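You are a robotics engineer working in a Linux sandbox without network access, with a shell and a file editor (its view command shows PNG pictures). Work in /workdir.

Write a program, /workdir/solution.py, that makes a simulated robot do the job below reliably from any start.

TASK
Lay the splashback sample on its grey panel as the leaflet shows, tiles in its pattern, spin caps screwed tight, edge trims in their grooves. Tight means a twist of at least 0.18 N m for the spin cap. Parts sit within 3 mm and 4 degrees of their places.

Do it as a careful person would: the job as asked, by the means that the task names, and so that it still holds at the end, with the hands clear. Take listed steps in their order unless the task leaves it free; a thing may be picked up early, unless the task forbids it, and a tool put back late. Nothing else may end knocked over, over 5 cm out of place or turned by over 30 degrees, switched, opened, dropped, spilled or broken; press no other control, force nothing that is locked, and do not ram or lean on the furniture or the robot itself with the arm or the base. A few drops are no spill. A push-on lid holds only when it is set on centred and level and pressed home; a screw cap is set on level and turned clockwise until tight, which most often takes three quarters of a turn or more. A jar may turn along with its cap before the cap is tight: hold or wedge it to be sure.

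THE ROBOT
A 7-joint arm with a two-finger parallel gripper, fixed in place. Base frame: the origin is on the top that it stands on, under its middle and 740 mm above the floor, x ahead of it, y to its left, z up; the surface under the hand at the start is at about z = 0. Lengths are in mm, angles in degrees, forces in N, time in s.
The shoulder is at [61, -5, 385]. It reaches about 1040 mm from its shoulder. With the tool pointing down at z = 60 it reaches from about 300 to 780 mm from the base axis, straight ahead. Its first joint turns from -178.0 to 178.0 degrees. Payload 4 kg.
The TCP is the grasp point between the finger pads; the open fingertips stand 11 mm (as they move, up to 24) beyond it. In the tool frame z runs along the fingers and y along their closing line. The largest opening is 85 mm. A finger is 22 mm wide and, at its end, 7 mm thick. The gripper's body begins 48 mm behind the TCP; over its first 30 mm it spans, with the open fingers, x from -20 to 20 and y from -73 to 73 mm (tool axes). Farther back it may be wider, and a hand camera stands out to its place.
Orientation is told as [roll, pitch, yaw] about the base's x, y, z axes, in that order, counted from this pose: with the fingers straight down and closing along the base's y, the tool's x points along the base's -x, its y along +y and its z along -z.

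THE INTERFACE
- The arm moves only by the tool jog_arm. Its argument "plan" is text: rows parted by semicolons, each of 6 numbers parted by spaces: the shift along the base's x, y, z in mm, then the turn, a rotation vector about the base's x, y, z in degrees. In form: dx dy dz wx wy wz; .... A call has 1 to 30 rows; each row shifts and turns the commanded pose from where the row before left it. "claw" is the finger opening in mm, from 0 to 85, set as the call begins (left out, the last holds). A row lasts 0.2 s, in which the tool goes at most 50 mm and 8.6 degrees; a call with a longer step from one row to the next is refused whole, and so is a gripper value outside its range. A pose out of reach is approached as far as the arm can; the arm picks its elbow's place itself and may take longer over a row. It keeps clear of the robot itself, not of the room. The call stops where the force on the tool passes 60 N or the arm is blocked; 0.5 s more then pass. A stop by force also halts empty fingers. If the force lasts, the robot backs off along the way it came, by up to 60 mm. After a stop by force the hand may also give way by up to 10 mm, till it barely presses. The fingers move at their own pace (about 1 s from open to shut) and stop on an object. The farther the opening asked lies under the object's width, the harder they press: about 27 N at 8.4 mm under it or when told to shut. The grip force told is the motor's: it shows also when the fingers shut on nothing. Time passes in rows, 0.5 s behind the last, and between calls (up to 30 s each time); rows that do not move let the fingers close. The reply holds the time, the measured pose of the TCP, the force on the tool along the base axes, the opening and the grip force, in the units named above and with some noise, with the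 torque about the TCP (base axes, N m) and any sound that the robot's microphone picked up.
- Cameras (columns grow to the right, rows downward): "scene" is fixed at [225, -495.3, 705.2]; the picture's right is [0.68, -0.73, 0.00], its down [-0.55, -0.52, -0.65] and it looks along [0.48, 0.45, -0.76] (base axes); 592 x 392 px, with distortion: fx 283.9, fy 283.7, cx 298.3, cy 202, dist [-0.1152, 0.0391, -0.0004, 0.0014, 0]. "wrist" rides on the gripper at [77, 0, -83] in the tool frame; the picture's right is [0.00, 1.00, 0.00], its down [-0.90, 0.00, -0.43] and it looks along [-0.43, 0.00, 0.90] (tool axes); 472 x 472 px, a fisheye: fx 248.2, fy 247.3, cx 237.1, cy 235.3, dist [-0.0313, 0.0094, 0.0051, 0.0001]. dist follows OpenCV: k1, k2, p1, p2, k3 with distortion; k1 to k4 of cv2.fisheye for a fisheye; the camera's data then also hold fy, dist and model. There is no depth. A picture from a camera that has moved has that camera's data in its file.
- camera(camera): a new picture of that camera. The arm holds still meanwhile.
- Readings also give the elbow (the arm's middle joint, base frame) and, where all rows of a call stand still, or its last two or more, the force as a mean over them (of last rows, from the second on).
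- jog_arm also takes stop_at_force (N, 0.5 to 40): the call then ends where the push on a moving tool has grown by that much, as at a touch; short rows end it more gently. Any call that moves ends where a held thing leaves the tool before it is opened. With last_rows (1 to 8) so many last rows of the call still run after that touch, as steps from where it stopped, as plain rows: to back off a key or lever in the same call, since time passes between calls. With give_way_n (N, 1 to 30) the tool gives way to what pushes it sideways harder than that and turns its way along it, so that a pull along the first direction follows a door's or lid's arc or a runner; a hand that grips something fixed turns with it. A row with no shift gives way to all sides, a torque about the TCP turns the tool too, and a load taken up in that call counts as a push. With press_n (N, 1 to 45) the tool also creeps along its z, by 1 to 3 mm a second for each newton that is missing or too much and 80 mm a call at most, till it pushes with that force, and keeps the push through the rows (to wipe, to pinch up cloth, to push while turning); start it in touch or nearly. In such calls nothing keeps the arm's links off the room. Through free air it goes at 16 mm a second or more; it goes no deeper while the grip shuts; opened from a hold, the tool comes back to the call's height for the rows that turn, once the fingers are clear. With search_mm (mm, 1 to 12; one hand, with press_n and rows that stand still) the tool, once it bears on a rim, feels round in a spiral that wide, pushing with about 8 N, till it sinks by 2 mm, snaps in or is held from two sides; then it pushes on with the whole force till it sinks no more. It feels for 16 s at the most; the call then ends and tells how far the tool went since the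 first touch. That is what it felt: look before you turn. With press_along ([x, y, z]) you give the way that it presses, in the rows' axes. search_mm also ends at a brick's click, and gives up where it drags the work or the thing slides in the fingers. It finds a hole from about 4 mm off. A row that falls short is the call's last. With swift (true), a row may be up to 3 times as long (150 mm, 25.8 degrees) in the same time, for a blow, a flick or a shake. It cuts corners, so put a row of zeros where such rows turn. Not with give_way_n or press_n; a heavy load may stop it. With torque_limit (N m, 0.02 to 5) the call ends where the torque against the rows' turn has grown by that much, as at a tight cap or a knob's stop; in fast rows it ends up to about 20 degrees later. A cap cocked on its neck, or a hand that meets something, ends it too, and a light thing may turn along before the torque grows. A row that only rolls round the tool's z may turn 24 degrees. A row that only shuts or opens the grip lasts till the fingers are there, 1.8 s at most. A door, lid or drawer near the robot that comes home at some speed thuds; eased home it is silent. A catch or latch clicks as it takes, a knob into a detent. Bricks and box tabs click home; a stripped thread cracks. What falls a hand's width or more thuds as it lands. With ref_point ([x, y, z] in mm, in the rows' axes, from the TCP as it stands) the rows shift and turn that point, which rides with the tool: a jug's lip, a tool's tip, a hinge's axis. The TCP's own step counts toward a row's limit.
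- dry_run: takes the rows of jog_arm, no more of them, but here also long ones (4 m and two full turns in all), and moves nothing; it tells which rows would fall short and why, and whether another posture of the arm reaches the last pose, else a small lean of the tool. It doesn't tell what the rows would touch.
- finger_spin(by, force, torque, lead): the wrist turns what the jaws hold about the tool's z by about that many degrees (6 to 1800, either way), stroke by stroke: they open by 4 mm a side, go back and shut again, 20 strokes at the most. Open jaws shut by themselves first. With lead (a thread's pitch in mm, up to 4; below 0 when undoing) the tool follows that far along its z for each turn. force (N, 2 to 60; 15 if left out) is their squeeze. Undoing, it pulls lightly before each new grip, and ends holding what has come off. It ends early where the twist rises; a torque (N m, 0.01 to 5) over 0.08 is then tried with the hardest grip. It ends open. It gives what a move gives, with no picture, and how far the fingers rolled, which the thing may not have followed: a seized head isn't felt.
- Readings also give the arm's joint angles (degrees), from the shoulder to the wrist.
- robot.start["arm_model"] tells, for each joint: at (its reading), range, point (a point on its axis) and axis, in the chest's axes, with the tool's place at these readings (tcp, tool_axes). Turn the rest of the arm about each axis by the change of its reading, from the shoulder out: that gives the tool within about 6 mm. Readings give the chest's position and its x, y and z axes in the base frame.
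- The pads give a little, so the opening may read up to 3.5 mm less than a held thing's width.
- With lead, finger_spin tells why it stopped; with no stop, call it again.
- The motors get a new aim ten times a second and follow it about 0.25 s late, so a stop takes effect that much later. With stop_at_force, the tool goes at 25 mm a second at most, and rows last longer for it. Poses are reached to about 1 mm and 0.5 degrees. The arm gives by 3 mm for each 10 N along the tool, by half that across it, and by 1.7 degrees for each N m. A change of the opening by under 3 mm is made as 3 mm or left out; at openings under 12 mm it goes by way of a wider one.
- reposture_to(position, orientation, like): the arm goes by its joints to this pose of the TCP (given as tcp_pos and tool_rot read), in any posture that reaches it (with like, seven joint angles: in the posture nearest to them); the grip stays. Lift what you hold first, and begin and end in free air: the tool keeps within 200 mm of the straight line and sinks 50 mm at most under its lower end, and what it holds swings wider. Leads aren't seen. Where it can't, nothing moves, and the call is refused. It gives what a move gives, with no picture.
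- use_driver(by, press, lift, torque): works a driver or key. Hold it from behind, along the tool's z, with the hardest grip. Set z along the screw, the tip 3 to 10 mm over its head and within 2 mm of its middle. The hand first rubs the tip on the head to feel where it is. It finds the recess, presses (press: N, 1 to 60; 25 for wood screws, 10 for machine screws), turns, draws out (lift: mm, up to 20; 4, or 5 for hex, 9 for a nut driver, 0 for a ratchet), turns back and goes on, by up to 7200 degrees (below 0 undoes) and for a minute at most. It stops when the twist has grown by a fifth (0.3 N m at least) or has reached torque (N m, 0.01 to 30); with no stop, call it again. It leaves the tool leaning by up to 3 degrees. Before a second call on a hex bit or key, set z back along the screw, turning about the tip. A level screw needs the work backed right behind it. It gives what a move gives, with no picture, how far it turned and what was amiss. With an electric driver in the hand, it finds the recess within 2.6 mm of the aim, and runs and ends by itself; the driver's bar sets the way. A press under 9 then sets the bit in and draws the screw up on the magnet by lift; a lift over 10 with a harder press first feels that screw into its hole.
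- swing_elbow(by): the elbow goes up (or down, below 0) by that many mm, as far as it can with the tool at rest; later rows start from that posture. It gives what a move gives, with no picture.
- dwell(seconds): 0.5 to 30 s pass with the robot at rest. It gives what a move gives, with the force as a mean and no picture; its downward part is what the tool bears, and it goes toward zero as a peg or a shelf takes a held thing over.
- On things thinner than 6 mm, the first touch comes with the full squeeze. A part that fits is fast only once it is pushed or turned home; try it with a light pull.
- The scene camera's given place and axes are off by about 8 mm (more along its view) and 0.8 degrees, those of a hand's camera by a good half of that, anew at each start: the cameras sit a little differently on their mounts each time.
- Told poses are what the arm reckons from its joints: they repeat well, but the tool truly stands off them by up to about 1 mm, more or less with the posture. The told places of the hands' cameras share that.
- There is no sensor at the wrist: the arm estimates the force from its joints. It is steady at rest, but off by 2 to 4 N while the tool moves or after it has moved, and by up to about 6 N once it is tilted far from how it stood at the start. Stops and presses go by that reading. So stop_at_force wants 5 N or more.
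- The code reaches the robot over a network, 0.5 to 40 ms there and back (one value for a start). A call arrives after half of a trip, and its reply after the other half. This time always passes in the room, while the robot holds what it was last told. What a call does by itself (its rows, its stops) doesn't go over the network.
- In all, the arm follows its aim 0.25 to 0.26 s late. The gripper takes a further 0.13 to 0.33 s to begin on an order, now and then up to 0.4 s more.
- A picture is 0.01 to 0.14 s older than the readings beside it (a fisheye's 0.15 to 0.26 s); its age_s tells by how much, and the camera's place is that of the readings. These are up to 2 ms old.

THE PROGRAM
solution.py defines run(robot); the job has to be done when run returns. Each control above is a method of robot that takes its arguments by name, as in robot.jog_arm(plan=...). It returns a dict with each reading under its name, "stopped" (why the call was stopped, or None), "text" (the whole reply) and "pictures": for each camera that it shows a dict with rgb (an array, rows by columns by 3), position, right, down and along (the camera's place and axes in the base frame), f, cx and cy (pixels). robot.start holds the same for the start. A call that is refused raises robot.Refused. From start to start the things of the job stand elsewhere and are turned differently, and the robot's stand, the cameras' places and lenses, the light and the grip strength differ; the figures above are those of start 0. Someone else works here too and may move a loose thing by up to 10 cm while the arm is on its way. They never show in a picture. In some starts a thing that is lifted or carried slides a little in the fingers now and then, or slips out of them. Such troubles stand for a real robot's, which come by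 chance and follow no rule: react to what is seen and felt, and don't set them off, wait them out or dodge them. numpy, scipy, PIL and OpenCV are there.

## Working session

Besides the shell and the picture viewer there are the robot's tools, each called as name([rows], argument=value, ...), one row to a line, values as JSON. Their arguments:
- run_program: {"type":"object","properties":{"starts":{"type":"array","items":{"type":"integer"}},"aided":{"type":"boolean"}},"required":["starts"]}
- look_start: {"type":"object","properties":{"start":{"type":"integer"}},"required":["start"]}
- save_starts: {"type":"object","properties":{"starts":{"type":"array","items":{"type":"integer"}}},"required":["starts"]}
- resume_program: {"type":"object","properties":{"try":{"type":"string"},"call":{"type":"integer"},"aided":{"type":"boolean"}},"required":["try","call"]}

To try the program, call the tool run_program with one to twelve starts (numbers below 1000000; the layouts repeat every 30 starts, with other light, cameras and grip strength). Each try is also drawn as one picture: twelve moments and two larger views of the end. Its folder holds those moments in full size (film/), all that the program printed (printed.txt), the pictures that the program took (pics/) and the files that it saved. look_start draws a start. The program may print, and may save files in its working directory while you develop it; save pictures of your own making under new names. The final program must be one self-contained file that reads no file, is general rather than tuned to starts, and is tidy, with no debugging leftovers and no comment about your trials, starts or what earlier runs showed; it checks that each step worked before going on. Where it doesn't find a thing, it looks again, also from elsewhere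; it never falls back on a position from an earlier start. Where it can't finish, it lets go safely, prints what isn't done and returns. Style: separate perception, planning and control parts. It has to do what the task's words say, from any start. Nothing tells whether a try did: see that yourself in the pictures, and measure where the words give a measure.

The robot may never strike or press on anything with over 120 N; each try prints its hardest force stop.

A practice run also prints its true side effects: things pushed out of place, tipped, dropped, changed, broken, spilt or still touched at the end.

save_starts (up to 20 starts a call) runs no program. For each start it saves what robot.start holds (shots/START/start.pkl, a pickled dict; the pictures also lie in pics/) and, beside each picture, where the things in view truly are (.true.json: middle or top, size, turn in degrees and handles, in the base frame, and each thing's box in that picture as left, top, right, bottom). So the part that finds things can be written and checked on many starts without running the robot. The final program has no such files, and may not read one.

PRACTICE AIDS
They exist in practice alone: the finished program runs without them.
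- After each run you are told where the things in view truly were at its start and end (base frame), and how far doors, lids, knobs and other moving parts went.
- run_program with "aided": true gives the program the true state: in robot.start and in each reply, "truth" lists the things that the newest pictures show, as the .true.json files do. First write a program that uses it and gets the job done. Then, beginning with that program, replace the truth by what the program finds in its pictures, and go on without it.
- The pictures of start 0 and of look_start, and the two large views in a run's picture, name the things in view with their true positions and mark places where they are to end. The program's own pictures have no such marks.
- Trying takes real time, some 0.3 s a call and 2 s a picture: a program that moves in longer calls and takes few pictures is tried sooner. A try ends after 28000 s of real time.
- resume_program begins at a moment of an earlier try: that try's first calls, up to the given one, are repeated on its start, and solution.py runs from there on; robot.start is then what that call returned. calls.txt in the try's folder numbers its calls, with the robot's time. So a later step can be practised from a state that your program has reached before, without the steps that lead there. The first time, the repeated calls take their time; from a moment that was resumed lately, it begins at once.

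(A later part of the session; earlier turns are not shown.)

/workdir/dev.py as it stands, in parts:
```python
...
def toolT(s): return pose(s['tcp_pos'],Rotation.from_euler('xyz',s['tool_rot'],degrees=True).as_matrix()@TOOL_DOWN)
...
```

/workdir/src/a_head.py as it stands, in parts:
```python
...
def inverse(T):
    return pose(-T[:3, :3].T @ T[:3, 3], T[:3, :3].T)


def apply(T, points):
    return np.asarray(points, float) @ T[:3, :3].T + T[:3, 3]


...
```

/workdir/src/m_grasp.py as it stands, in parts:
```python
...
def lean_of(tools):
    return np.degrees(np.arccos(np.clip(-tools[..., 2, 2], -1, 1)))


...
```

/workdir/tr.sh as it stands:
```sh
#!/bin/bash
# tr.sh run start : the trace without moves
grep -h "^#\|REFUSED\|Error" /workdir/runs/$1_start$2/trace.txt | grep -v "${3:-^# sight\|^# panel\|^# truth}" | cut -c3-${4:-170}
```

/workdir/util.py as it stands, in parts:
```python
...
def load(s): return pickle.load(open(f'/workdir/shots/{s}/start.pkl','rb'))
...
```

View /workdir/v/a.png

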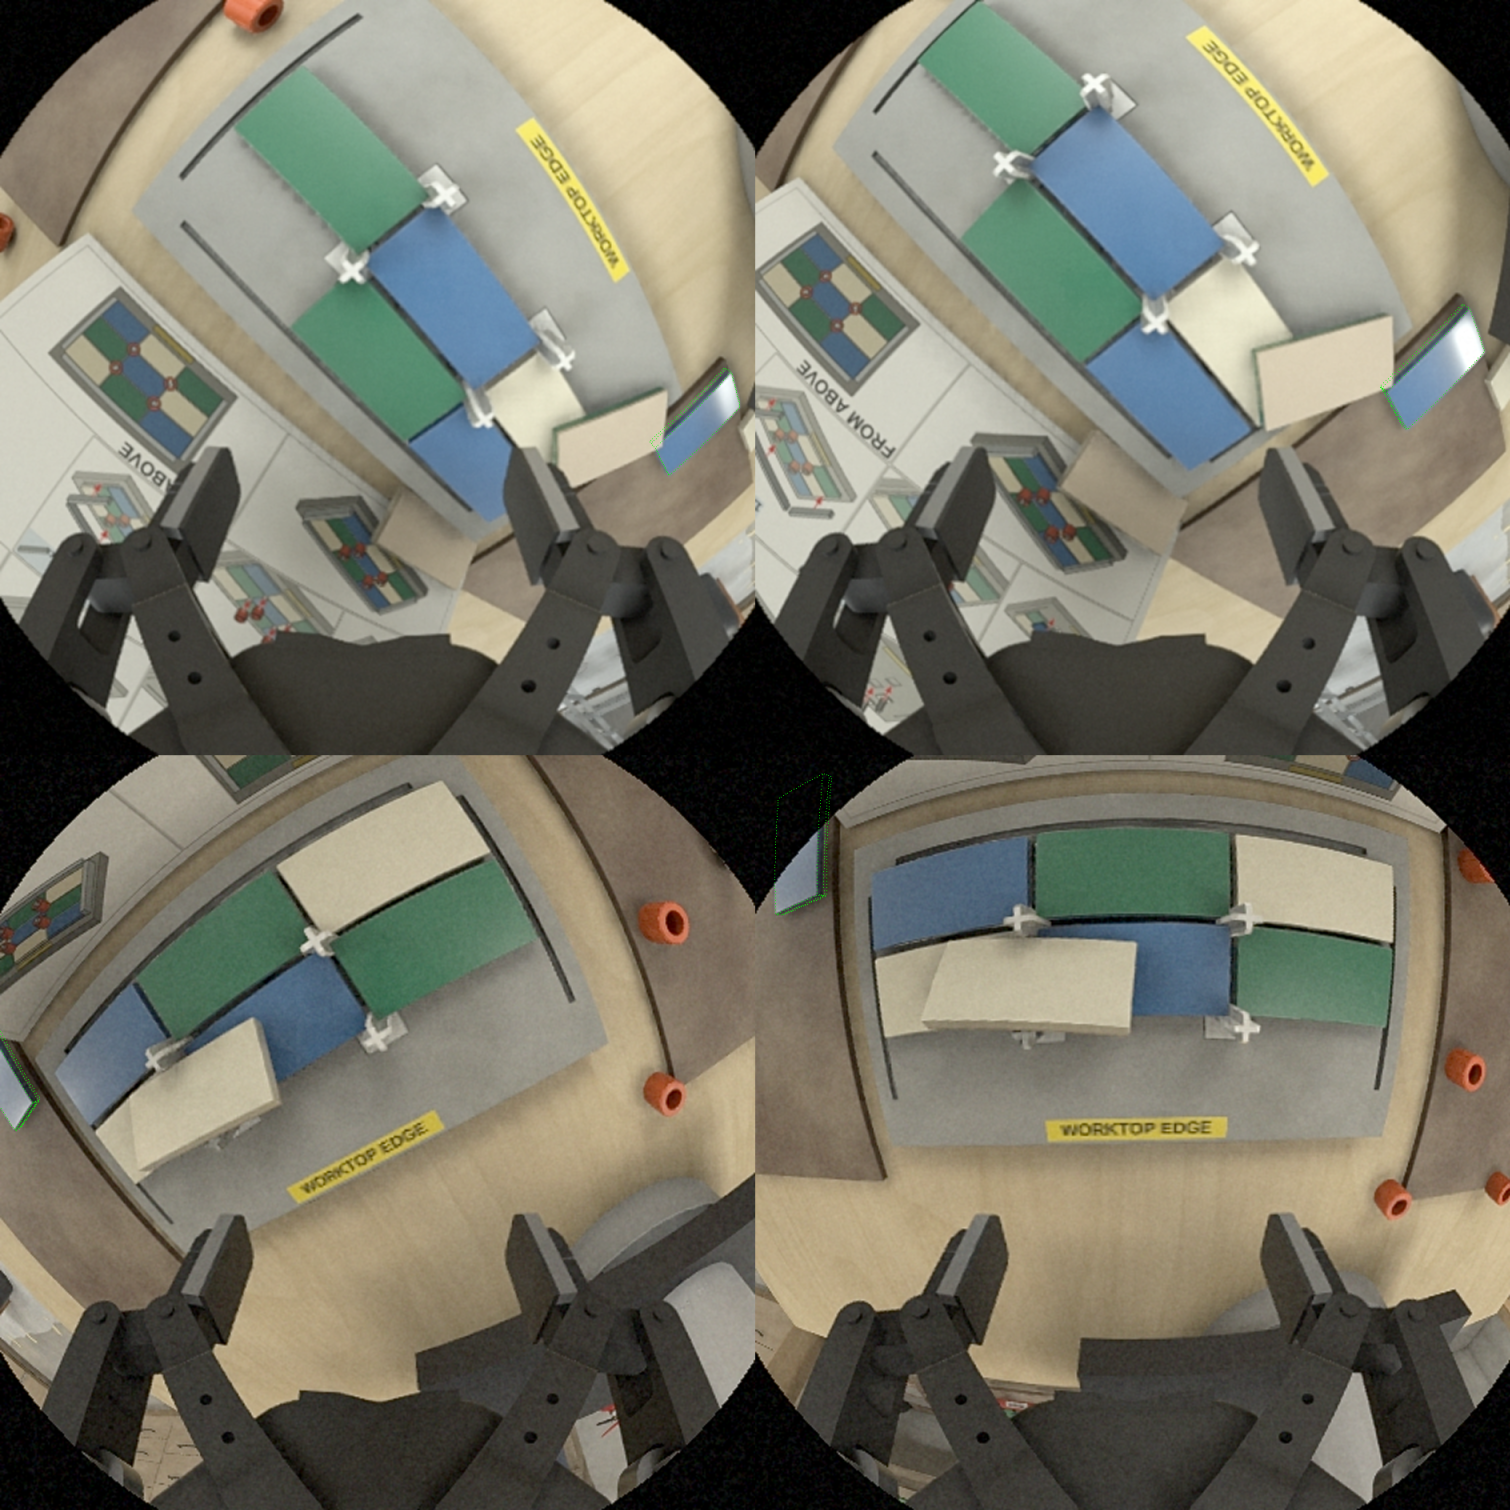

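```bash
cd /workdir
for s in 20 8 9; do echo S$s; ./tr.sh 015 $s '^# panel\|^# truth\|^# sight' 150 | grep -v "=====" | head -28; done; echo S29; ./tr.sh 015 29 '^# panel\|^# truth\|^# sight' 150 | grep -v "=====" | head -24
```

```text
S20
calibrate 0.72 [-2.01  3.15 -2.46  0.3  -0.52  0.05] [334.48 164.39  24.  ] -89.93
survey {}
experiment 20
plan 1.00 slot 0.00 0.00 12.50
pick post [ 383.71 -129.59   30.5 ] 0.00 0.57 [ 0.08 -0.55  0.   -0.   -0.    1.32] T[384.0, -129.0, 31.0] y-72 t0
inserted -0.94 [-0.88  1.21  0.94 -1.02 -0.17  0.07] [ 0.48  0.93 -0.99 -0.29  0.82 -0.07]
RESULT far left post 0.50 [ 0.19  0.31  0.    0.    0.   -0.17] [362.   216.09  40.5 ] T[362.0, 217.0, 40.0] y0 t0
plan 0.93 slot 0.00 0.00 12.50
pick post [401.55 -65.75  30.5 ] 0.00 0.58 [-0.04 -0.76  0.   -0.    0.   -0.69] T[402.0, -65.0, 31.0] y117 t0
inserted 0.22 [-0.85  1.65 -0.22 -1.13  0.02 -0.13] [ 0.65  0.6   0.28 -0.06  1.32  0.1 ]
RESULT far right post 0.51 [ 0.47  1.04  0.   -0.    0.   -1.44] [362.35 112.07  40.5 ] T[362.0, 113.0, 40.0] y180 t0
plan 2.60 slot 10.00 10.00 12.50
pick post [ 304.04 -131.64   30.5 ] 0.00 0.54 [-0.77  0.4   0.   -0.    0.   -0.03] T[305.0, -132.0, 31.0] y-171 t0
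inserted 0.65 [-0.46  1.72 -0.55 -1.09 -0.71 -0.31] [ 1.12 -0.13  0.53 -0.83  1.14  0.25]
RESULT near left post 0.50 [ 0.68  0.97  0.    0.    0.   -0.03] [308.44 215.52  40.5 ] T[308.0, 216.0, 40.0] y-90 t0
plan 9.10 park 32.00 32.00 14
pick post [164.56 -74.19  10.86] 98.42 0.68 [ 1.89 -0.22  1.01  2.56 -8.03 -2.9 ] T[165.0, -74.0, 10.0] y105 t99
TROUBLE the fingers did not shut on the post
plan 8.80 park 35.58 44.00 14
pick post [165.07 -74.18  10.82] 98.60 0.74 [ 0.53 -0.11  0.02 -0.03 -0.19 -0.36] T[165.0, -74.0, 10.0] y104 t99
TROUBLE the fingers did not shut on the post
plan 10.46 park 36.03 44.00 14
pick post [165.25 -74.28  11.47] 98.66 0.74 [ 0.49  0.31  0.48  0.22 -0.66  0.35] T[165.0, -74.0, 10.0] y105 t99
TROUBLE the fingers did not shut on the post
plan 11.25 park 35.88 44.00 14
pick post [164.46 -74.79  11.27] 98.11 0.72 [-0.46  0.05 -0.4  -0.32 -0.07  0.02] T[165.0, -74.0, 10.0] y104 t99
TROUBLE the fingers did not shut on the post
plan 8.61 park 32.00 32.00 14
S8
calibrate 0.74 [-2.45 -0.83  2.68 -0.15 -0.32  0.62] [301.47 -55.7   24.  ] -131.66
survey {}
experiment None
plan 1.09 slot 0.00 0.00 12.50
pick post [ 157.83 -360.49   30.5 ] 0.00 0.58 [0.1  0.46 0.   0.   0.   0.  ] T[158.0, -360.0, 31.0] y-8 t0
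inserted -0.05 [-0.41 -2.06  0.05 -0.14 -1.41  0.21] [-0.92 -1.87 -0.   -1.06 -0.93 -0.14]
RESULT far left post 0.59 [-0.04 -0.46  0.   -0.    0.   -0.75] [355.58 -33.88  40.5 ] T[355.0, -34.0, 40.0] y48 t0
plan 2.78 slot 10.00 10.00 12.50
pick post [ 217.23 -312.93   30.5 ] 0.00 0.66 [-0.09  0.19  0.   -0.   -0.    0.03] T[217.0, -312.0, 31.0] y113 t0
inserted 0.33 [ 1.01  1.29 -0.33 -0.99  0.16 -0.32] [ 1.09 -0.63  0.36 -0.51  0.63  0.24]
RESULT far right post 0.52 [ 0.34  0.21  0.   -0.   -0.    0.1 ] [ 287.2  -112.49   40.5 ] T[287.0, -112.0, 40.0] y138 t0
plan 3.32 slot 10.00 10.00 12.50
pick post [ 239.16 -426.91   30.5 ] 0.00 0.62 [ 0.31  0.24  0.    0.    0.   -0.5 ] T[239.0, -426.0, 31.0] y128 t0
inserted 0.09 [ 0.19  1.4  -0.09 -0.75 -0.44 -0.37] [ 1.38 -0.23  0.14 -0.89  0.13  0.35]
RESULT near left post 0.55 [ 0.93  0.46 -0.    0.    0.    0.17] [315.37   0.51  40.5 ] T[315.0, 1.0, 40.0] y48 t0
TROUBLE no post was found that can be taken
TROUBLE no post was found that can be taken
TROUBLE no post was found that can be taken
TROUBLE no post was found that can be taken
TROUBLE no post was found that can be taken
TROUBLE no post was found that can be taken
TROUBLE no post was found that can be taken
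TROUBLE no post was found that can be taken
TROUBLE no post was found that can be taken
TROUBLE no post was found that can be taken
GIVING UP too many tries
S9
calibrate 0.72 [-1.45 -2.35 -2.39  0.17  0.44 -0.39] [376.51  40.48  24.  ] -33.76
survey {}
experiment None
plan 1.40 slot 0.00 0.00 12.50
pick post [671.6  -85.92  30.5 ] 0.00 0.61 [-0.35  0.13  0.    0.   -0.   -0.62] T[671.0, -87.0, 31.0] y-127 t0
inserted -0.50 [ 1.69 -0.71  0.5  -0.    1.15 -0.04] [-1.12  0.02 -0.32  0.51 -1.24  0.02]
RESULT far left post 0.51 [-0.2  -0.49  0.    0.    0.    0.01] [347.91  91.63  40.5 ] T[347.0, 91.0, 40.0] y-124 t0
plan 1.33 slot 0.00 0.00 12.50
pick post [ 540.76 -169.14   30.5 ] 0.00 0.64 [-0.63 -0.08  0.   -0.    0.   -0.9 ] T[540.0, -170.0, 31.0] y12 t0
inserted 0.73 [-0.09  1.23 -0.73 -1.2  -0.57 -0.35] [-0.22 -1.02  0.74  0.67  1.26  0.29]
RESULT far right post 0.47 [ 0.34 -0.61  0.    0.    0.    1.06] [434.7   33.43  40.5 ] T[434.0, 33.0, 40.0] y56 t0
plan 3.21 slot 0.00 0.00 12.50
pick post [ 620.69 -186.97   30.5 ] 0.00 0.61 [-0.52 -0.12  0.   -0.   -0.   -0.22] T[620.0, -188.0, 31.0] y35 t0
inserted -0.45 [-1.03 -0.88  0.45  0.69 -0.57 -0.42] [ 0.62  1.54 -0.33 -1.11  0.06  0.36]
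RESULT near left post 0.56 [-0.02  0.63  0.   -0.    0.   -0.51] [319.22  47.77  40.5 ] T[318.0, 47.0, 40.0] y146 t0
TROUBLE no post was found that can be taken
TROUBLE no post was found that can be taken
TROUBLE no post was found that can be taken
TROUBLE no post was found that can be taken
TROUBLE no post was found that can be taken
TROUBLE no post was found that can be taken
TROUBLE no post was found that can be taken
TROUBLE no post was found that can be taken
TROUBLE no post was found that can be taken
TROUBLE no post was found that can be taken
GIVING UP too many tries
S29
calibrate 0.74 [ -1.73   2.89 -11.91  -0.02   0.13   0.21] [426.35  91.23  24.  ] -44.47
survey {}
experiment None
plan 1.12 slot 0.00 0.00 12.50
pick post [ 544.2  -133.69   30.5 ] 0.00 0.59 [-0.72  0.11  0.   -0.    0.   -0.95] T[543.0, -134.0, 31.0] y6 t0
inserted -0.04 [ 1.02 -1.21  0.04  0.72  0.    0.15] [-1.24 -0.57 -0.02 -0.54 -0.45 -0.2 ]
RESULT far left post 0.46 [-0.3   0.56  0.    0.    0.   -1.59] [408.22 147.27  40.5 ] T[407.0, 146.0, 40.0] y45 t0
plan 1.09 slot 0.00 0.00 12.50
pick post [ 525.57 -204.7    30.5 ] 0.00 0.58 [-0.35 -0.27  0.    0.   -0.   -1.23] T[524.0, -205.0, 31.0] y24 t0
inserted -2.44 [-0.45  2.81  2.44 -1.31 -1.2  -0.86] [ 0.98 -1.2  -2.57 -0.03  1.89  0.85]
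RESULT far right post 0.49 [ 0.03 -0.05  0.   -0.   -0.   -0.52] [482.16  73.92  40.5 ] T[481.0, 73.0, 40.0] y46 t0
plan 1.84 slot 0.00 0.00 12.50
pick post [ 592.64 -204.52   30.5 ] 0.00 0.60 [-0.43 -0.04  0.    0.    0.   -0.65] T[591.0, -205.0, 31.0] y36 t0
inserted 3.40 [-1.79 -0.25 -3.4  -0.    0.51  0.3 ] [ 0.82  1.11  3.49  0.38 -0.42 -0.33]
inserted 3.67 [-2.12  0.27 -3.67 -0.41 -1.42 -0.62] [-0.62 -1.16  3.29 -9.05  9.59  0.61]
inserted 5.78 [ 0.05 -0.88 -5.78  0.67  0.76  1.03] [-0.23  0.27  5.86 -0.15 -1.1  -1.02]
inserted 3.55 [-5.07 -0.43 -3.55  1.36 -3.28  0.52] [ -2.48  -3.44  -6.95 -18.35  16.66  -0.62]
inserted 2.74 [-24.58   8.26  -2.74   1.65 -16.25   0.28] [ 14.94   1.    -1.   -12.56  10.45  -0.25]
inserted -0.23 [-29.96  32.58   0.23   1.41 -16.33   0.21] [ 35.59 -11.56  -4.   -12.45  10.66  -0.19]
TROUBLE the near left post is not in its place
plan 3.73 slot 10.00 10.00 12.50
pick post [ 777.26 -149.72   30.5 ] 0.00 0.53 [ 0.1   0.09  0.    0.   -0.   -0.02] T[776.0, -151.0, 31.0] y4 t0
inserted -3.01 [ 1.07 -1.42  3.01  0.61  0.39 -0.21] [-2.31 -1.01 -2.45 -0.04 -0.83  0.23]
RESULT near right post 0.48 [-0.45  0.69  0.   -0.    0.    0.5 ] [466.14   7.12  40.5 ] T[465.0, 6.0, 40.0] y-132 t0
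```

```bash
cd /workdir && awk '/===== far right post/{f=1} f' runs/015_start5/trace.txt | grep -v "^   pic" | cut -c1-100,100-135,300-420 | head -75 | cut -c1-200
```

```text
# ===== far right post 86
# plan 0.76 slot 0.00 0.00 12.50
   87 jog_ 173.2 [312.2, 143.1, 107.5] [0.0, 0.2, -134.4] F [0.4, 0.9, 1.2] M 0.25 g 84.8 0.1  {'claw': 85.0}   
   88 repo 176.5 [304.8, -110.4, 127.3] [-0.2, 0.1, -140.0] F [2.3, 0.8, -0.1] M 0.1 g 84.8 0.1 [-26, 31, -2, 139, 3, 10, 62]   
   91 repo 181.2 [363.7, -60.4, 102.3] [-0.1, 0.1, 175.1] F [-1.0, -0.6, 1.3] M 0.08 g 84.8 0.1 [-12, 37, 0, 133, 0, 10, 7]   
# pick post [363.82 -60.68  30.5 ] 0.00 0.61 [ 0.05 -0.02  0.   -0.   -0.   -1.8 ] T[364.0, -61.0, 31.0] y-140 t0
   94 jog_ 184.1 [363.7, -60.5, 102.4] [-0.1, 0.1, 175.1] F [-1.0, -0.5, 1.3] M 0.08 g 33.5 0.1  {'claw': 34.0}   
   95 jog_ 184.8 [363.7, -60.5, 102.3] [-0.1, 0.1, 173.4] F [0.1, -0.9, 1.5] M 0.06 g 33.5 0.1    
   96 jog_ 187.4 [363.8, -60.9, 52.4] [-0.1, 0.0, 173.4] F [1.5, 0.4, 2.1] M 0.19 g 33.5 0.1  {'stop_at_force': 9.0}  
   97 jog_ 188.9 [363.8, -60.9, 52.5] [-0.1, 0.1, 173.4] F [1.3, 0.5, 2.2] M 0.19 g 12.8 32.8  {'claw': 0.0}   
   98 jog_ 191.1 [363.7, -60.5, 107.9] [-0.1, 0.0, 173.4] F [0.9, -1.1, -0.5] M 0.01 g 12.8 32.4    
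# sight 0.49 [ 0.41 -0.17 -4.78 -0.03 -2.99  0.06]
   101 repo 194.6 [392.4, 121.2, 87.3] [-0.1, 3.3, -134.1] F [0.5, -1.7, -0.1] M 0.27 g 12.8 32.9 [18, 41, -1, 128, -8, 9, 35]   
# sight 0.47 [ 0.38 -0.14  0.04  0.02  0.07 -0.05]
# panel 0.64 [-0.43  0.37  0.05  0.    0.    0.02]
   104 jog_ 196.8 [392.3, 121.4, 71.8] [-0.2, 3.2, -134.2] F [0.7, 1.0, 2.2] M 0.09 g 12.8 32.8    
# sight 0.47 [-0.01  0.09 -0.02 -0.02  0.03  0.02]
# panel 0.61 [ 0.1  -0.07  0.2   0.    0.   -0.01]
# truth T[393.0, 122.0, 50.0] y-89 t3 [393.71 123.53  54.43]
   107 jog_ 199.4 [392.0, 121.7, 65.7] [0.1, 2.9, -134.2] F [0.8, 0.3, 1.7] M 0.14 g 12.8 32.6    
   108 jog_ 200.9 [392.1, 121.5, 67.1] [0.0, 2.9, -134.0] F [-0.6, 1.3, 3.4] M 0.12 g 12.8 32.7    
   109 jog_ 202.4 [392.0, 120.5, 68.0] [0.0, 2.8, -134.0] F [0.0, -1.1, 9.3] M 0.02 g 12.8 33.0    
   110 jog_ 204.0 [392.3, 121.7, 63.0] [-0.3, 2.9, -134.2] F [0.6, 0.9, 2.5] M 0.14 g 12.8 33.5    
   111 jog_ 205.1 [392.3, 121.7, 63.0] [-0.3, 2.9, -134.2] F [1.4, 0.3, 3.3] M 0.15 g 12.8 33.0  {'stop_at_force': 7.0} stopped in row n the tool changed by as much as was asked; 
   112 jog_ 206.2 [392.3, 121.7, 63.0] [-0.3, 2.9, -134.2] F [0.9, -0.3, 2.9] M 0.12 g 12.8 32.8  {'stop_at_force': 7.0} stopped in rowon the tool changed by as much as was asked; 
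   113 jog_ 223.1 [392.0, 123.0, 62.7] [1.7, 2.8, -133.3] F [5.9, -0.6, -1.2] M 0.12 g 12.8 32.8  {'press_n': 12.0, 'search_mm': 3.0, '
# sight 0.53 [-0.29  0.05  0.02 -0.02 -0.02  0.01]
# inserted 4.81 [ 0.02 -1.75 -4.81  1.25  1.19 -0.75] [-0.67  0.62  4.78  1.17 -1.3   0.74]
   116 jog_ 225.3 [388.1, 123.3, 71.7] [1.4, 2.3, -133.8] F [1.0, 0.1, -0.7] M 0.16 g 12.8 32.7    
   117 jog_ 226.0 [388.4, 121.9, 72.6] [-0.6, 2.5, -134.7] F [0.5, -0.3, 0.9] M 0.16 g 12.8 32.8    
# sight 0.49 [ 0.18  0.03  0.06  0.03 -0.09 -0.01]
# panel 0.58 [-0.11 -0.1   0.36  0.    0.    0.01]
# truth T[390.0, 123.0, 51.0] y-89 t2 [390.36 123.84  55.31]
   120 jog_ 228.6 [388.6, 121.8, 67.7] [-0.6, 2.5, -134.7] F [-0.4, 1.0, 4.6] M 0.11 g 12.8 33.0    
   121 jog_ 230.2 [391.9, 121.5, 64.4] [0.4, 3.2, -134.2] F [1.2, 1.9, 1.5] M 0.06 g 12.8 32.4    
   122 jog_ 231.9 [391.5, 120.3, 68.0] [-0.3, 2.9, -133.9] F [-0.4, -0.7, 4.2] M 0.11 g 12.8 32.7    
   123 jog_ 233.4 [392.4, 121.5, 63.8] [-0.3, 3.0, -134.4] F [2.6, 0.6, 1.3] M 0.17 g 12.8 33.2    
   124 jog_ 234.6 [392.4, 121.7, 62.6] [-0.3, 3.0, -134.4] F [-0.4, 1.0, 1.9] M 0.17 g 12.8 32.8  {'stop_at_force': 7.0} stopped in rowon the tool changed by as much as was asked; 
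   125 jog_ 235.7 [392.0, 122.1, 62.6] [0.4, 3.1, -134.3] F [1.5, -0.5, 2.2] M 0.24 g 12.8 32.8  {'stop_at_force': 7.0} stopped in row n the tool changed by as much as was asked; 
   126 jog_ 252.8 [393.1, 123.0, 62.0] [0.0, 1.8, -133.0] F [0.8, -0.5, 8.7] M 0.05 g 12.8 32.9  {'press_n': 12.0, 'search_mm': 3.0, 'p
# sight 0.50 [-0.62  0.09  0.07 -0.01 -0.27  0.01]
# inserted 4.03 [-1.21 -1.76 -4.03  0.81 -0.73 -1.32] [-0.73  0.33  3.89 -0.93 -1.    1.31]
   129 jog_ 255.0 [392.1, 122.3, 68.5] [-0.1, 1.9, -132.7] F [1.2, 0.0, -1.9] M 0.08 g 12.8 32.6    
   130 jog_ 255.7 [391.4, 121.3, 68.2] [-0.2, 3.2, -134.0] F [0.2, -0.8, 0.3] M 0.25 g 12.8 33.3    
# sight 0.46 [ 0.23 -0.29  0.12 -0.01 -0.18  0.03]
# panel 0.58 [ 0.07  0.13  0.35  0.    0.   -0.01]
# truth T[393.0, 123.0, 47.0] y-89 t2 [392.99 123.61  50.62]
   133 jog_ 258.3 [392.4, 121.5, 63.4] [-0.2, 3.6, -133.9] F [3.4, 1.5, 3.5] M 0.34 g 12.8 32.9    
   134 jog_ 260.1 [391.0, 119.2, 67.6] [-0.3, 3.4, -133.9] F [0.3, 0.0, 6.8] M 0.27 g 12.8 32.6    
   135 jog_ 261.6 [392.7, 121.6, 64.6] [0.0, 3.3, -134.2] F [0.3, 1.0, 3.0] M 0.24 g 12.8 33.1    
   136 jog_ 263.3 [391.6, 119.5, 67.5] [0.1, 3.2, -134.2] F [0.3, 0.9, 3.8] M 0.2 g 12.8 33.0    
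   137 jog_ 264.4 [391.9, 119.5, 67.3] [0.2, 3.2, -134.2] F [-0.1, 0.1, 0.8] M 0.14 g 12.8 32.3  {'stop_at_force': 7.0} stopped in row n the tool changed by as much as was asked; 
   138 jog_ 265.5 [391.9, 119.5, 67.3] [0.1, 3.4, -134.2] F [0.9, 0.2, 0.5] M 0.12 g 12.8 33.4  {'stop_at_force': 7.0} stopped in row 3 the tool changed by as much as was asked; 
   139 jog_ 271.1 [393.1, 122.1, 61.9] [-0.2, 2.9, -134.6] F [-0.8, 0.3, 2.4] M 0.2 g 12.8 32.6  {'press_n': 12.0, 'search_mm': 3.0, 'pfirst touch: [0.9, 2.6, -5.4] stopped in row 2: it sank and bears
# sight 0.49 [-0.35 -0.1   0.04  0.07 -0.17  0.05]
# inserted 3.74 [-0.94 -0.84 -3.74  0.28 -0.49  0.5 ] [-0.45  0.32  3.66 -0.67 -0.34 -0.54]
   142 jog_ 273.3 [393.2, 122.6, 71.9] [-0.2, 2.9, -134.6] F [2.1, -0.4, -1.6] M -0.05 g 12.8 32.7    
   143 jog_ 274.1 [392.2, 122.1, 72.0] [0.1, 3.4, -134.1] F [0.6, -0.2, -1.4] M 0.05 g 12.8 33.1    
# sight 0.40 [-0.22  0.03  0.09  0.08 -0.26  0.05]
# panel 0.58 [-0.2  -0.02  0.45  0.    0.   -0.01]
# truth T[393.0, 123.0, 50.0] y-89 t0 [393.5  123.93  54.17]
   146 jog_ 276.6 [392.0, 122.4, 66.0] [0.1, 4.0, -134.1] F [0.0, -1.8, 2.5] M 0.1 g 12.8 32.7    
   147 jog_ 278.0 [392.3, 122.4, 61.9] [0.1, 3.9, -134.1] F [0.9, 0.2, 2.9] M 0.1 g 12.8 32.9  {'stop_at_force': 7.0} stopped in row 4:the tool changed by as much as was asked; 
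   148 jog_ 279.1 [392.2, 122.4, 61.9] [0.1, 4.0, -134.1] F [1.2, 0.2, 2.2] M 0.12 g 12.8 32.8  {'stop_at_force': 7.0} stopped in row 2 the tool changed by as much as was asked; 
   149 jog_ 290.9 [392.3, 121.6, 61.9] [-0.7, 4.5, -134.4] F [1.5, -1.1, 1.5] M 0.13 g 12.8 32.8  {'press_n': 12.0, 'search_mm': 3.0, ' first touch: [-0.1, -0.8, 0.1] stopped in row 2: it sank and bea
# sight 0.43 [ 0.02  0.04  0.08  0.05 -0.12 -0.06]
# inserted 3.58 [-0.18 -0.15 -3.58 -0.94 -0.07  0.34] [-0.78  0.21  3.55 -0.17  0.9  -0.28]
   152 jog_ 293.1 [392.2, 121.6, 72.2] [-0.7, 4.5, -134.4] F [0.8, 0.1, -0.8] M 0.05 g 12.8 32.5    
   153 jog_ 293.8 [392.6, 121.7, 72.1] [0.2, 3.9, -134.4] F [1.0, 0.0, -0.3] M 0.11 g 12.8 32.7    
# sight 0.43 [-0.09 -0.09  0.14  0.06 -0.33 -0.02]
# panel 0.60 [ 0.19 -0.32 -0.02  0.    0.    0.01]
# truth T[394.0, 123.0, 51.0] y-89 t1 [394.01 123.8   54.07]
   156 jog_ 296.4 [393.0, 121.4, 66.6] [0.4, 4.3, -134.0] F [1.5, 1.5, 1.2] M 0.1 g 12.8 33.1    
   157 jog_ 298.0 [392.8, 121.0, 66.5] [0.2, 4.4, -134.2] F [1.0, 0.3, 1.3] M 0.15 g 12.8 32.6    
   158 jog_ 299.3 [392.7, 121.4, 61.8] [0.2, 4.4, -134.2] F [0.6, 0.3, 1.9] M 0.14 g 12.8 32.4  {'stop_at_force': 7.0} stopped in row 4 the tool changed by as much as was asked; 
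```

```bash
cd /workdir && cat > a1.py <<'E'
from dev import *
import gc
for run,s in [('015',s) for s in (2,4,5,12,23,27,29,31)]+[('014',s) for s in (0,6,23,26,27,59)]:
    R=pickle.load(open(f'runs/{run}_start{s}/log.pkl','rb')); prev=None; n=0
    for i,l in enumerate(R['log']):
        st=l['state']; T=toolT(st)
        near=[t for t in (l['truth'] or []) if 'panel' not in t['name']]
        if not near: continue
        held=st['grip_force']>10 and st['finger_gap']>3
        if held:
            w=st['finger_gap']; name='tile' if w>40 else 'trim' if 'trim' in l['tag'] else 'post' if 'post' in l['tag'] and w<20 else None
            near=[t for t in near if name and name in t['name']]
            if not near: prev=None; continue
        t=min(near,key=lambda t:np.linalg.norm(np.array(t['centre'])-T[:3,3]))
        if held and np.linalg.norm(np.array(t['centre'])-T[:3,3])<60:
            p=apply(inverse(T),np.array(t['centre'],float))
            if prev is not None and np.linalg.norm(p-prev[0])>2.2: print(run,s,i,l['tag'],'n',n,'moved',p-prev[0],'tilt',prev[1],t['tilt'],'lean %.0f'%lean_of(T),'z',t['centre'][2])
            prev=(p,t['tilt']); n+=1
        else: prev=None; n=0
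    del R; gc.collect()
E
python3 a1.py
```

```text
015 12 206 left trim n 1 moved [-0.1  -0.59  3.3 ] tilt 0 0 lean 0 z 65.0
015 12 215 right trim n 2 moved [23.52 -0.73 -5.83] tilt 90 90 lean 70 z 87.0
015 12 221 right trim n 4 moved [-3.18  0.31  0.34] tilt 7 2 lean 34 z 34.0
015 12 225 right trim n 8 moved [-2.52  0.12 -0.27] tilt 5 2 lean 42 z 34.0
015 23 76 middle right tile n 1 moved [0.54 0.11 2.64] tilt 0 3 lean 10 z 89.0
015 27 64 left trim n 3 moved [-0.74  0.05 -2.31] tilt 2 2 lean 0 z 35.0
015 27 120 left trim n 3 moved [ 0.61  0.75 -2.  ] tilt 2 2 lean 1 z 35.0
015 27 162 left trim n 3 moved [-0.41 -0.77 -2.4 ] tilt 2 2 lean 1 z 35.0
015 27 170 left trim n 3 moved [-0.42  0.31 -2.32] tilt 2 2 lean 1 z 35.0
015 29 61 near right post n 3 moved [-0.4   0.12 -3.09] tilt 0 1 lean 10 z 41.0
014 6 20 far left post n 1 moved [ 0.44 -0.41 -2.2 ] tilt 0 0 lean 0 z 73.0
014 26 36 near left post n 1 moved [-0.82 -0.43 -4.12] tilt 0 3 lean 10 z 75.0
014 26 141 near centre tile n 1 moved [-5.15  0.11  2.3 ] tilt 4 38 lean 20 z 93.0
014 26 150 near centre tile n 1 moved [ 0.76 -0.63  3.11] tilt 0 3 lean 9 z 96.0
014 27 45 near right post n 1 moved [-0.62  1.29 -2.78] tilt 2 8 lean 21 z 76.0
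014 27 130 near right tile n 1 moved [-0.66 -0.31  3.4 ] tilt 3 13 lean 9 z 90.0
014 59 44 near right post n 1 moved [ 0.58 -0.09 -2.33] tilt 0 1 lean 10 z 72.0
```

```bash
cd /workdir && awk '/===== near left post/{f=1} f' runs/015_start29/trace.txt | grep -v "^   pic" | sed 's/stopped in row [0-9]*: the force on the tool changed.*/FSTOP/' | cut -c1-330 | sed -n 1,75p | grep -v "^# panel"
```

```text
# ===== near left post 126
# plan 1.84 slot 0.00 0.00 12.50
   127 jog_ 225.2 [365.4, 71.4, 106.9] [0.0, -0.2, -178.4] F [0.3, 1.0, 0.3] M 0.03 g 85.1 0.0  {'claw': 85.0}   
   128 repo 227.7 [547.3, -141.9, 126.9] [0.2, -0.1, 126.4] F [-0.5, 1.1, 1.7] M 0.24 g 85.1 0.0 [-16, 46, 0, 93, 0, 41, -37]   
   131 repo 232.0 [593.1, -204.4, 102.5] [0.1, 0.0, 171.2] F [-0.9, 0.6, 1.3] M 0.1 g 85.1 0.0 [-21, 55, 0, 79, 0, 46, 12]   
# pick post [ 592.64 -204.52   30.5 ] 0.00 0.60 [-0.43 -0.04  0.    0.    0.   -0.65] T[591.0, -205.0, 31.0] y36 t0
   134 jog_ 234.8 [593.2, -204.1, 102.6] [0.1, 0.0, 171.1] F [-1.1, 0.6, 1.1] M 0.1 g 33.8 0.0  {'claw': 34.0}   
   135 jog_ 235.5 [593.3, -204.0, 102.6] [0.1, 0.0, 170.6] F [-1.0, 0.7, 0.7] M 0.09 g 33.8 0.1    
   136 jog_ 238.1 [592.3, -204.5, 52.1] [0.1, 0.0, 170.6] F [0.0, -0.1, 1.1] M 0.18 g 33.8 0.0  {'stop_at_force': 9.0}  
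   137 jog_ 239.6 [592.5, -204.4, 53.0] [0.1, 0.0, 170.6] F [-0.2, -0.2, 1.1] M 0.11 g 12.9 30.4  {'claw': 0.0}   
   138 jog_ 241.8 [592.4, -204.6, 107.7] [0.1, 0.0, 170.6] F [-1.1, -0.4, 0.7] M -0.04 g 12.9 29.6    
# sight 0.35 [ 0.45 -0.29 -3.47  0.05 -1.84 -0.04]
   141 repo 244.1 [592.8, -204.3, 160.5] [0.1, 0.0, 170.6] F [-1.0, 0.0, 0.4] M 0.06 g 12.9 30.1 [-21, 49, 0, 78, 0, 53, 12]   
   142 repo 247.1 [368.2, 108.9, 160.5] [0.2, 2.0, -179.5] F [-0.7, 0.5, 0.3] M -0.1 g 12.9 29.6 [21, 27, 1, 130, 1, 21, -20]   
   143 repo 248.5 [368.3, 107.9, 88.9] [0.2, 1.9, -179.6] F [-0.4, -0.2, 1.2] M 0.12 g 12.9 29.4 [21, 40, 1, 132, 1, 7, -20]   
# sight 0.38 [ 0.52  0.27  0.08  0.08 -0.04  0.01]
   146 jog_ 250.7 [367.6, 108.1, 72.7] [0.2, 1.9, -179.6] F [-0.9, -0.2, 0.9] M 0.16 g 12.9 29.4    
# sight 0.35 [-0.01 -0.03 -0.    0.06 -0.02 -0.02]
# truth T[368.0, 107.0, 50.0] y46 t2 [369.99 108.03  54.1 ]
   149 jog_ 253.3 [368.0, 108.4, 68.2] [0.2, 2.0, -179.5] F [0.7, 0.0, 4.4] M 0.24 g 12.9 29.2    
   150 jog_ 254.9 [367.2, 107.9, 68.5] [0.2, 1.7, -179.6] F [-0.5, 0.8, 7.8] M 0.2 g 12.9 29.7    
   151 jog_ 256.4 [368.1, 108.8, 67.7] [0.3, 2.0, -179.4] F [0.9, -0.4, 7.0] M 0.15 g 12.9 29.3    
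   152 jog_ 257.9 [367.8, 108.0, 68.5] [0.3, 1.7, -179.3] F [-1.0, 0.0, 12.0] M 0.18 g 12.9 30.3    
   153 jog_ 259.1 [367.5, 108.2, 68.0] [0.3, 2.0, -179.3] F [-0.1, 0.3, 1.4] M 0.04 g 12.9 30.2  {'stop_at_force': 7.0} FSTOP
   154 jog_ 260.1 [367.3, 108.0, 68.0] [0.0, 2.0, -179.2] F [-0.1, 0.4, 1.4] M -0.03 g 12.9 29.5  {'stop_at_force': 7.0} FSTOP
   155 jog_ 266.7 [369.6, 108.4, 62.7] [0.2, 2.4, -179.8] F [-1.4, 1.0, 2.3] M 0.09 g 12.9 29.6  {'press_n': 12.0, 'search_mm': 3.0, 'press_along': [0, 0, -1]} stopped in row 2: it sank and bears again, or is held from two sides; the commanded pose is now the measured one   the tool went since the first touch: [2.1, 0.2, -5.3] s
# sight 0.32 [-0.78  0.02 -0.1  -0.03  0.06  0.03]
# inserted 3.40 [-1.79 -0.25 -3.4  -0.    0.51  0.3 ] [ 0.82  1.11  3.49  0.38 -0.42 -0.33]
   158 jog_ 268.9 [369.2, 108.4, 73.7] [0.1, 2.4, -179.8] F [-0.5, 0.3, 1.1] M -0.01 g 12.9 29.4    
   159 jog_ 269.6 [368.6, 108.8, 72.6] [0.1, 1.9, -179.2] F [-0.2, 0.7, 1.1] M 0.11 g 12.9 29.6    
# sight 0.34 [-0.33 -0.14 -0.01 -0.04 -0.08 -0.04]
# truth T[368.0, 108.0, 50.0] y46 t0 [369.88 108.81  53.97]
   162 jog_ 272.2 [369.0, 108.4, 67.2] [0.0, 2.0, -179.3] F [0.1, 0.0, 2.8] M 0.03 g 12.9 30.2    
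   163 jog_ 273.8 [368.5, 108.5, 67.4] [0.1, 1.9, -179.7] F [0.0, 0.8, 1.6] M 0.23 g 12.9 29.9    
   164 jog_ 275.3 [368.8, 108.4, 67.2] [0.1, 1.9, -179.5] F [0.2, 0.8, 1.6] M 0.1 g 12.9 30.0    
   165 jog_ 276.7 [368.9, 108.4, 62.5] [0.0, 2.2, -179.6] F [-0.1, 0.3, 1.9] M 0.1 g 12.9 29.9  {'stop_at_force': 7.0} FSTOP
   166 jog_ 277.7 [369.3, 108.7, 62.6] [0.5, 1.6, -179.6] F [0.0, 1.1, 1.3] M 0.06 g 12.9 30.6  {'stop_at_force': 7.0} FSTOP
   167 jog_ 285.7 [370.9, 108.2, 62.9] [-0.2, 0.5, -178.9] F [-0.6, 0.6, 0.8] M 0.06 g 12.9 29.4  {'press_n': 12.0, 'search_mm': 3.0, 'press_along': [0, 0, -1]} stopped in row 2: it sank and bears again, or is held from two sides; the commanded pose is now the measured one   the tool went since the first touch: [1.8, -0.6, 0.4] 
# sight 0.45 [ -2.39   0.37   0.34   0.02 -11.76   0.03]
# inserted 3.67 [-2.12  0.27 -3.67 -0.41 -1.42 -0.62] [-0.62 -1.16  3.29 -9.05  9.59  0.61]
   170 jog_ 287.9 [370.7, 107.7, 73.1] [-0.2, 0.5, -178.9] F [-0.3, 0.5, 1.6] M 0.06 g 12.9 29.4    
   171 jog_ 289.0 [363.0, 108.3, 72.7] [0.2, 14.0, -179.3] F [-1.3, 0.2, 1.8] M 0.07 g 12.9 30.6    
# sight 0.47 [ 1.73  0.01  0.21 -0.05 -0.07  0.01]
# truth T[368.0, 108.0, 51.0] y46 t12 [371.84 108.59  54.6 ]
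   174 jog_ 291.6 [361.3, 107.6, 67.0] [0.2, 13.9, -179.3] F [-1.7, -0.2, 1.4] M 0.16 g 12.9 30.1    
   175 jog_ 293.2 [361.4, 107.8, 66.6] [0.1, 13.4, -179.4] F [-1.4, 0.5, 0.9] M 0.09 g 12.9 30.3    
   176 jog_ 294.3 [361.2, 108.1, 64.8] [0.1, 13.4, -179.4] F [-1.4, 0.5, 1.9] M 0.1 g 12.9 29.5  {'stop_at_force': 7.0} FSTOP
   177 jog_ 295.3 [361.3, 108.1, 64.8] [0.1, 13.4, -179.4] F [-1.7, 0.2, 1.3] M 0.08 g 12.9 29.7  {'stop_at_force': 7.0} FSTOP
   178 jog_ 305.2 [360.5, 109.0, 64.6] [0.8, 14.5, 179.7] F [-1.2, 0.7, 0.9] M 0.07 g 12.9 30.1  {'press_n': 12.0, 'search_mm': 3.0, 'press_along': [0, 0, -1]} stopped in row 2: it sank and bears again, or is held from two sides; the commanded pose is now the measured one   the tool went since the first touch: [-0.7, 1.1, -0.1] 
# sight 0.44 [-0.45 -0.11 -0.07 -0.2  -0.08 -0.06]
# inserted 5.78 [ 0.05 -0.88 -5.78  0.67  0.76  1.03] [-0.23  0.27  5.86 -0.15 -1.1  -1.02]
   181 jog_ 307.3 [360.8, 109.7, 73.1] [0.8, 14.5, 179.8] F [-0.7, 0.2, 0.7] M 0.04 g 12.9 30.0    
   182 jog_ 308.1 [361.3, 109.3, 72.7] [0.0, 13.8, -179.1] F [-1.0, 0.0, 1.7] M 0.11 g 12.9 30.1    
# sight 0.47 [ 0.    0.53  0.01 -0.06 -0.08  0.05]
# truth T[366.0, 108.0, 51.0] y47 t11 [369.93 108.66  54.44]
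   185 jog_ 310.7 [360.7, 109.0, 69.3] [0.0, 13.9, -179.3] F [0.1, -0.2, 7.1] M 0.13 g 12.9 30.0    
   186 jog_ 312.2 [361.0, 108.8, 64.9] [0.0, 14.2, -179.2] F [1.1, -2.0, 3.3] M 0.23 g 12.9 29.7    
   187 jog_ 313.9 [359.6, 109.8, 70.0] [-0.6, 13.6, -179.3] F [-1.2, 0.2, 10.9] M 0.16 g 12.9 29.7    
   188 jog_ 315.5 [360.7, 108.4, 64.7] [0.0, 14.2, -179.7] F [1.5, -0.2, 7.6] M 0.09 g 12.9 30.2    
   189 jog_ 316.5 [360.7, 108.4, 64.7] [0.0, 14.2, -179.7] F [0.1, 0.8, 3.2] M 0.11 g 12.9 29.6  {'stop_at_force': 7.0} FSTOP
   190 jog_ 317.6 [360.9, 108.4, 64.9] [0.0, 13.9, -179.7] F [1.8, 0.3, 3.5] M 0.06 g 12.9 30.2  {'stop_at_force': 7.0} FSTOP
   191 jog_ 334.8 [365.9, 108.9, 62.4] [1.2, 10.6, -179.5] F [-4.4, -1.4, 8.4] M 0.22 g 12.9 29.6  {'press_n': 12.0, 'search_mm': 3.0, 'press_along': [0, 0, -1]}    the tool went since the first touch: [5.0, 0.4, -2.1]
# sight 0.48 [ -8.68  -0.09   8.65   0.04 -21.45  -0.07]
# inserted 3.55 [-5.07 -0.43 -3.55  1.36 -3.28  0.52] [ -2.48  -3.44  -6.95 -18.35  16.66  -0.62]
   194 jog_ 337.0 [369.2, 110.3, 70.6] [0.8, 11.4, -178.7] F [-0.5, -0.2, 0.9] M 0.15 g 12.9 29.9    
   195 jog_ 338.1 [365.9, 109.6, 72.3] [0.5, 16.9, -178.9] F [-1.1, 0.3, 2.0] M 0.02 g 12.9 29.5    out of reach, approached as far as the arm can: row 2 (row 2: joint 4 at its end (1 is at the shoulder); short by 3.0 mm and 4.0 degrees) 
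# sight 0.35 [ 0.13  0.13 -0.04 -0.02  0.08 -0.04]
# truth T[371.0, 109.0, 51.0] y46 t7 [377.74 109.24  42.84]
   198 jog_ 340.8 [366.0, 109.9, 66.9] [0.4, 16.9, -178.9] F [-1.1, 0.4, 4.0] M 0.1 g 12.9 29.8    
```

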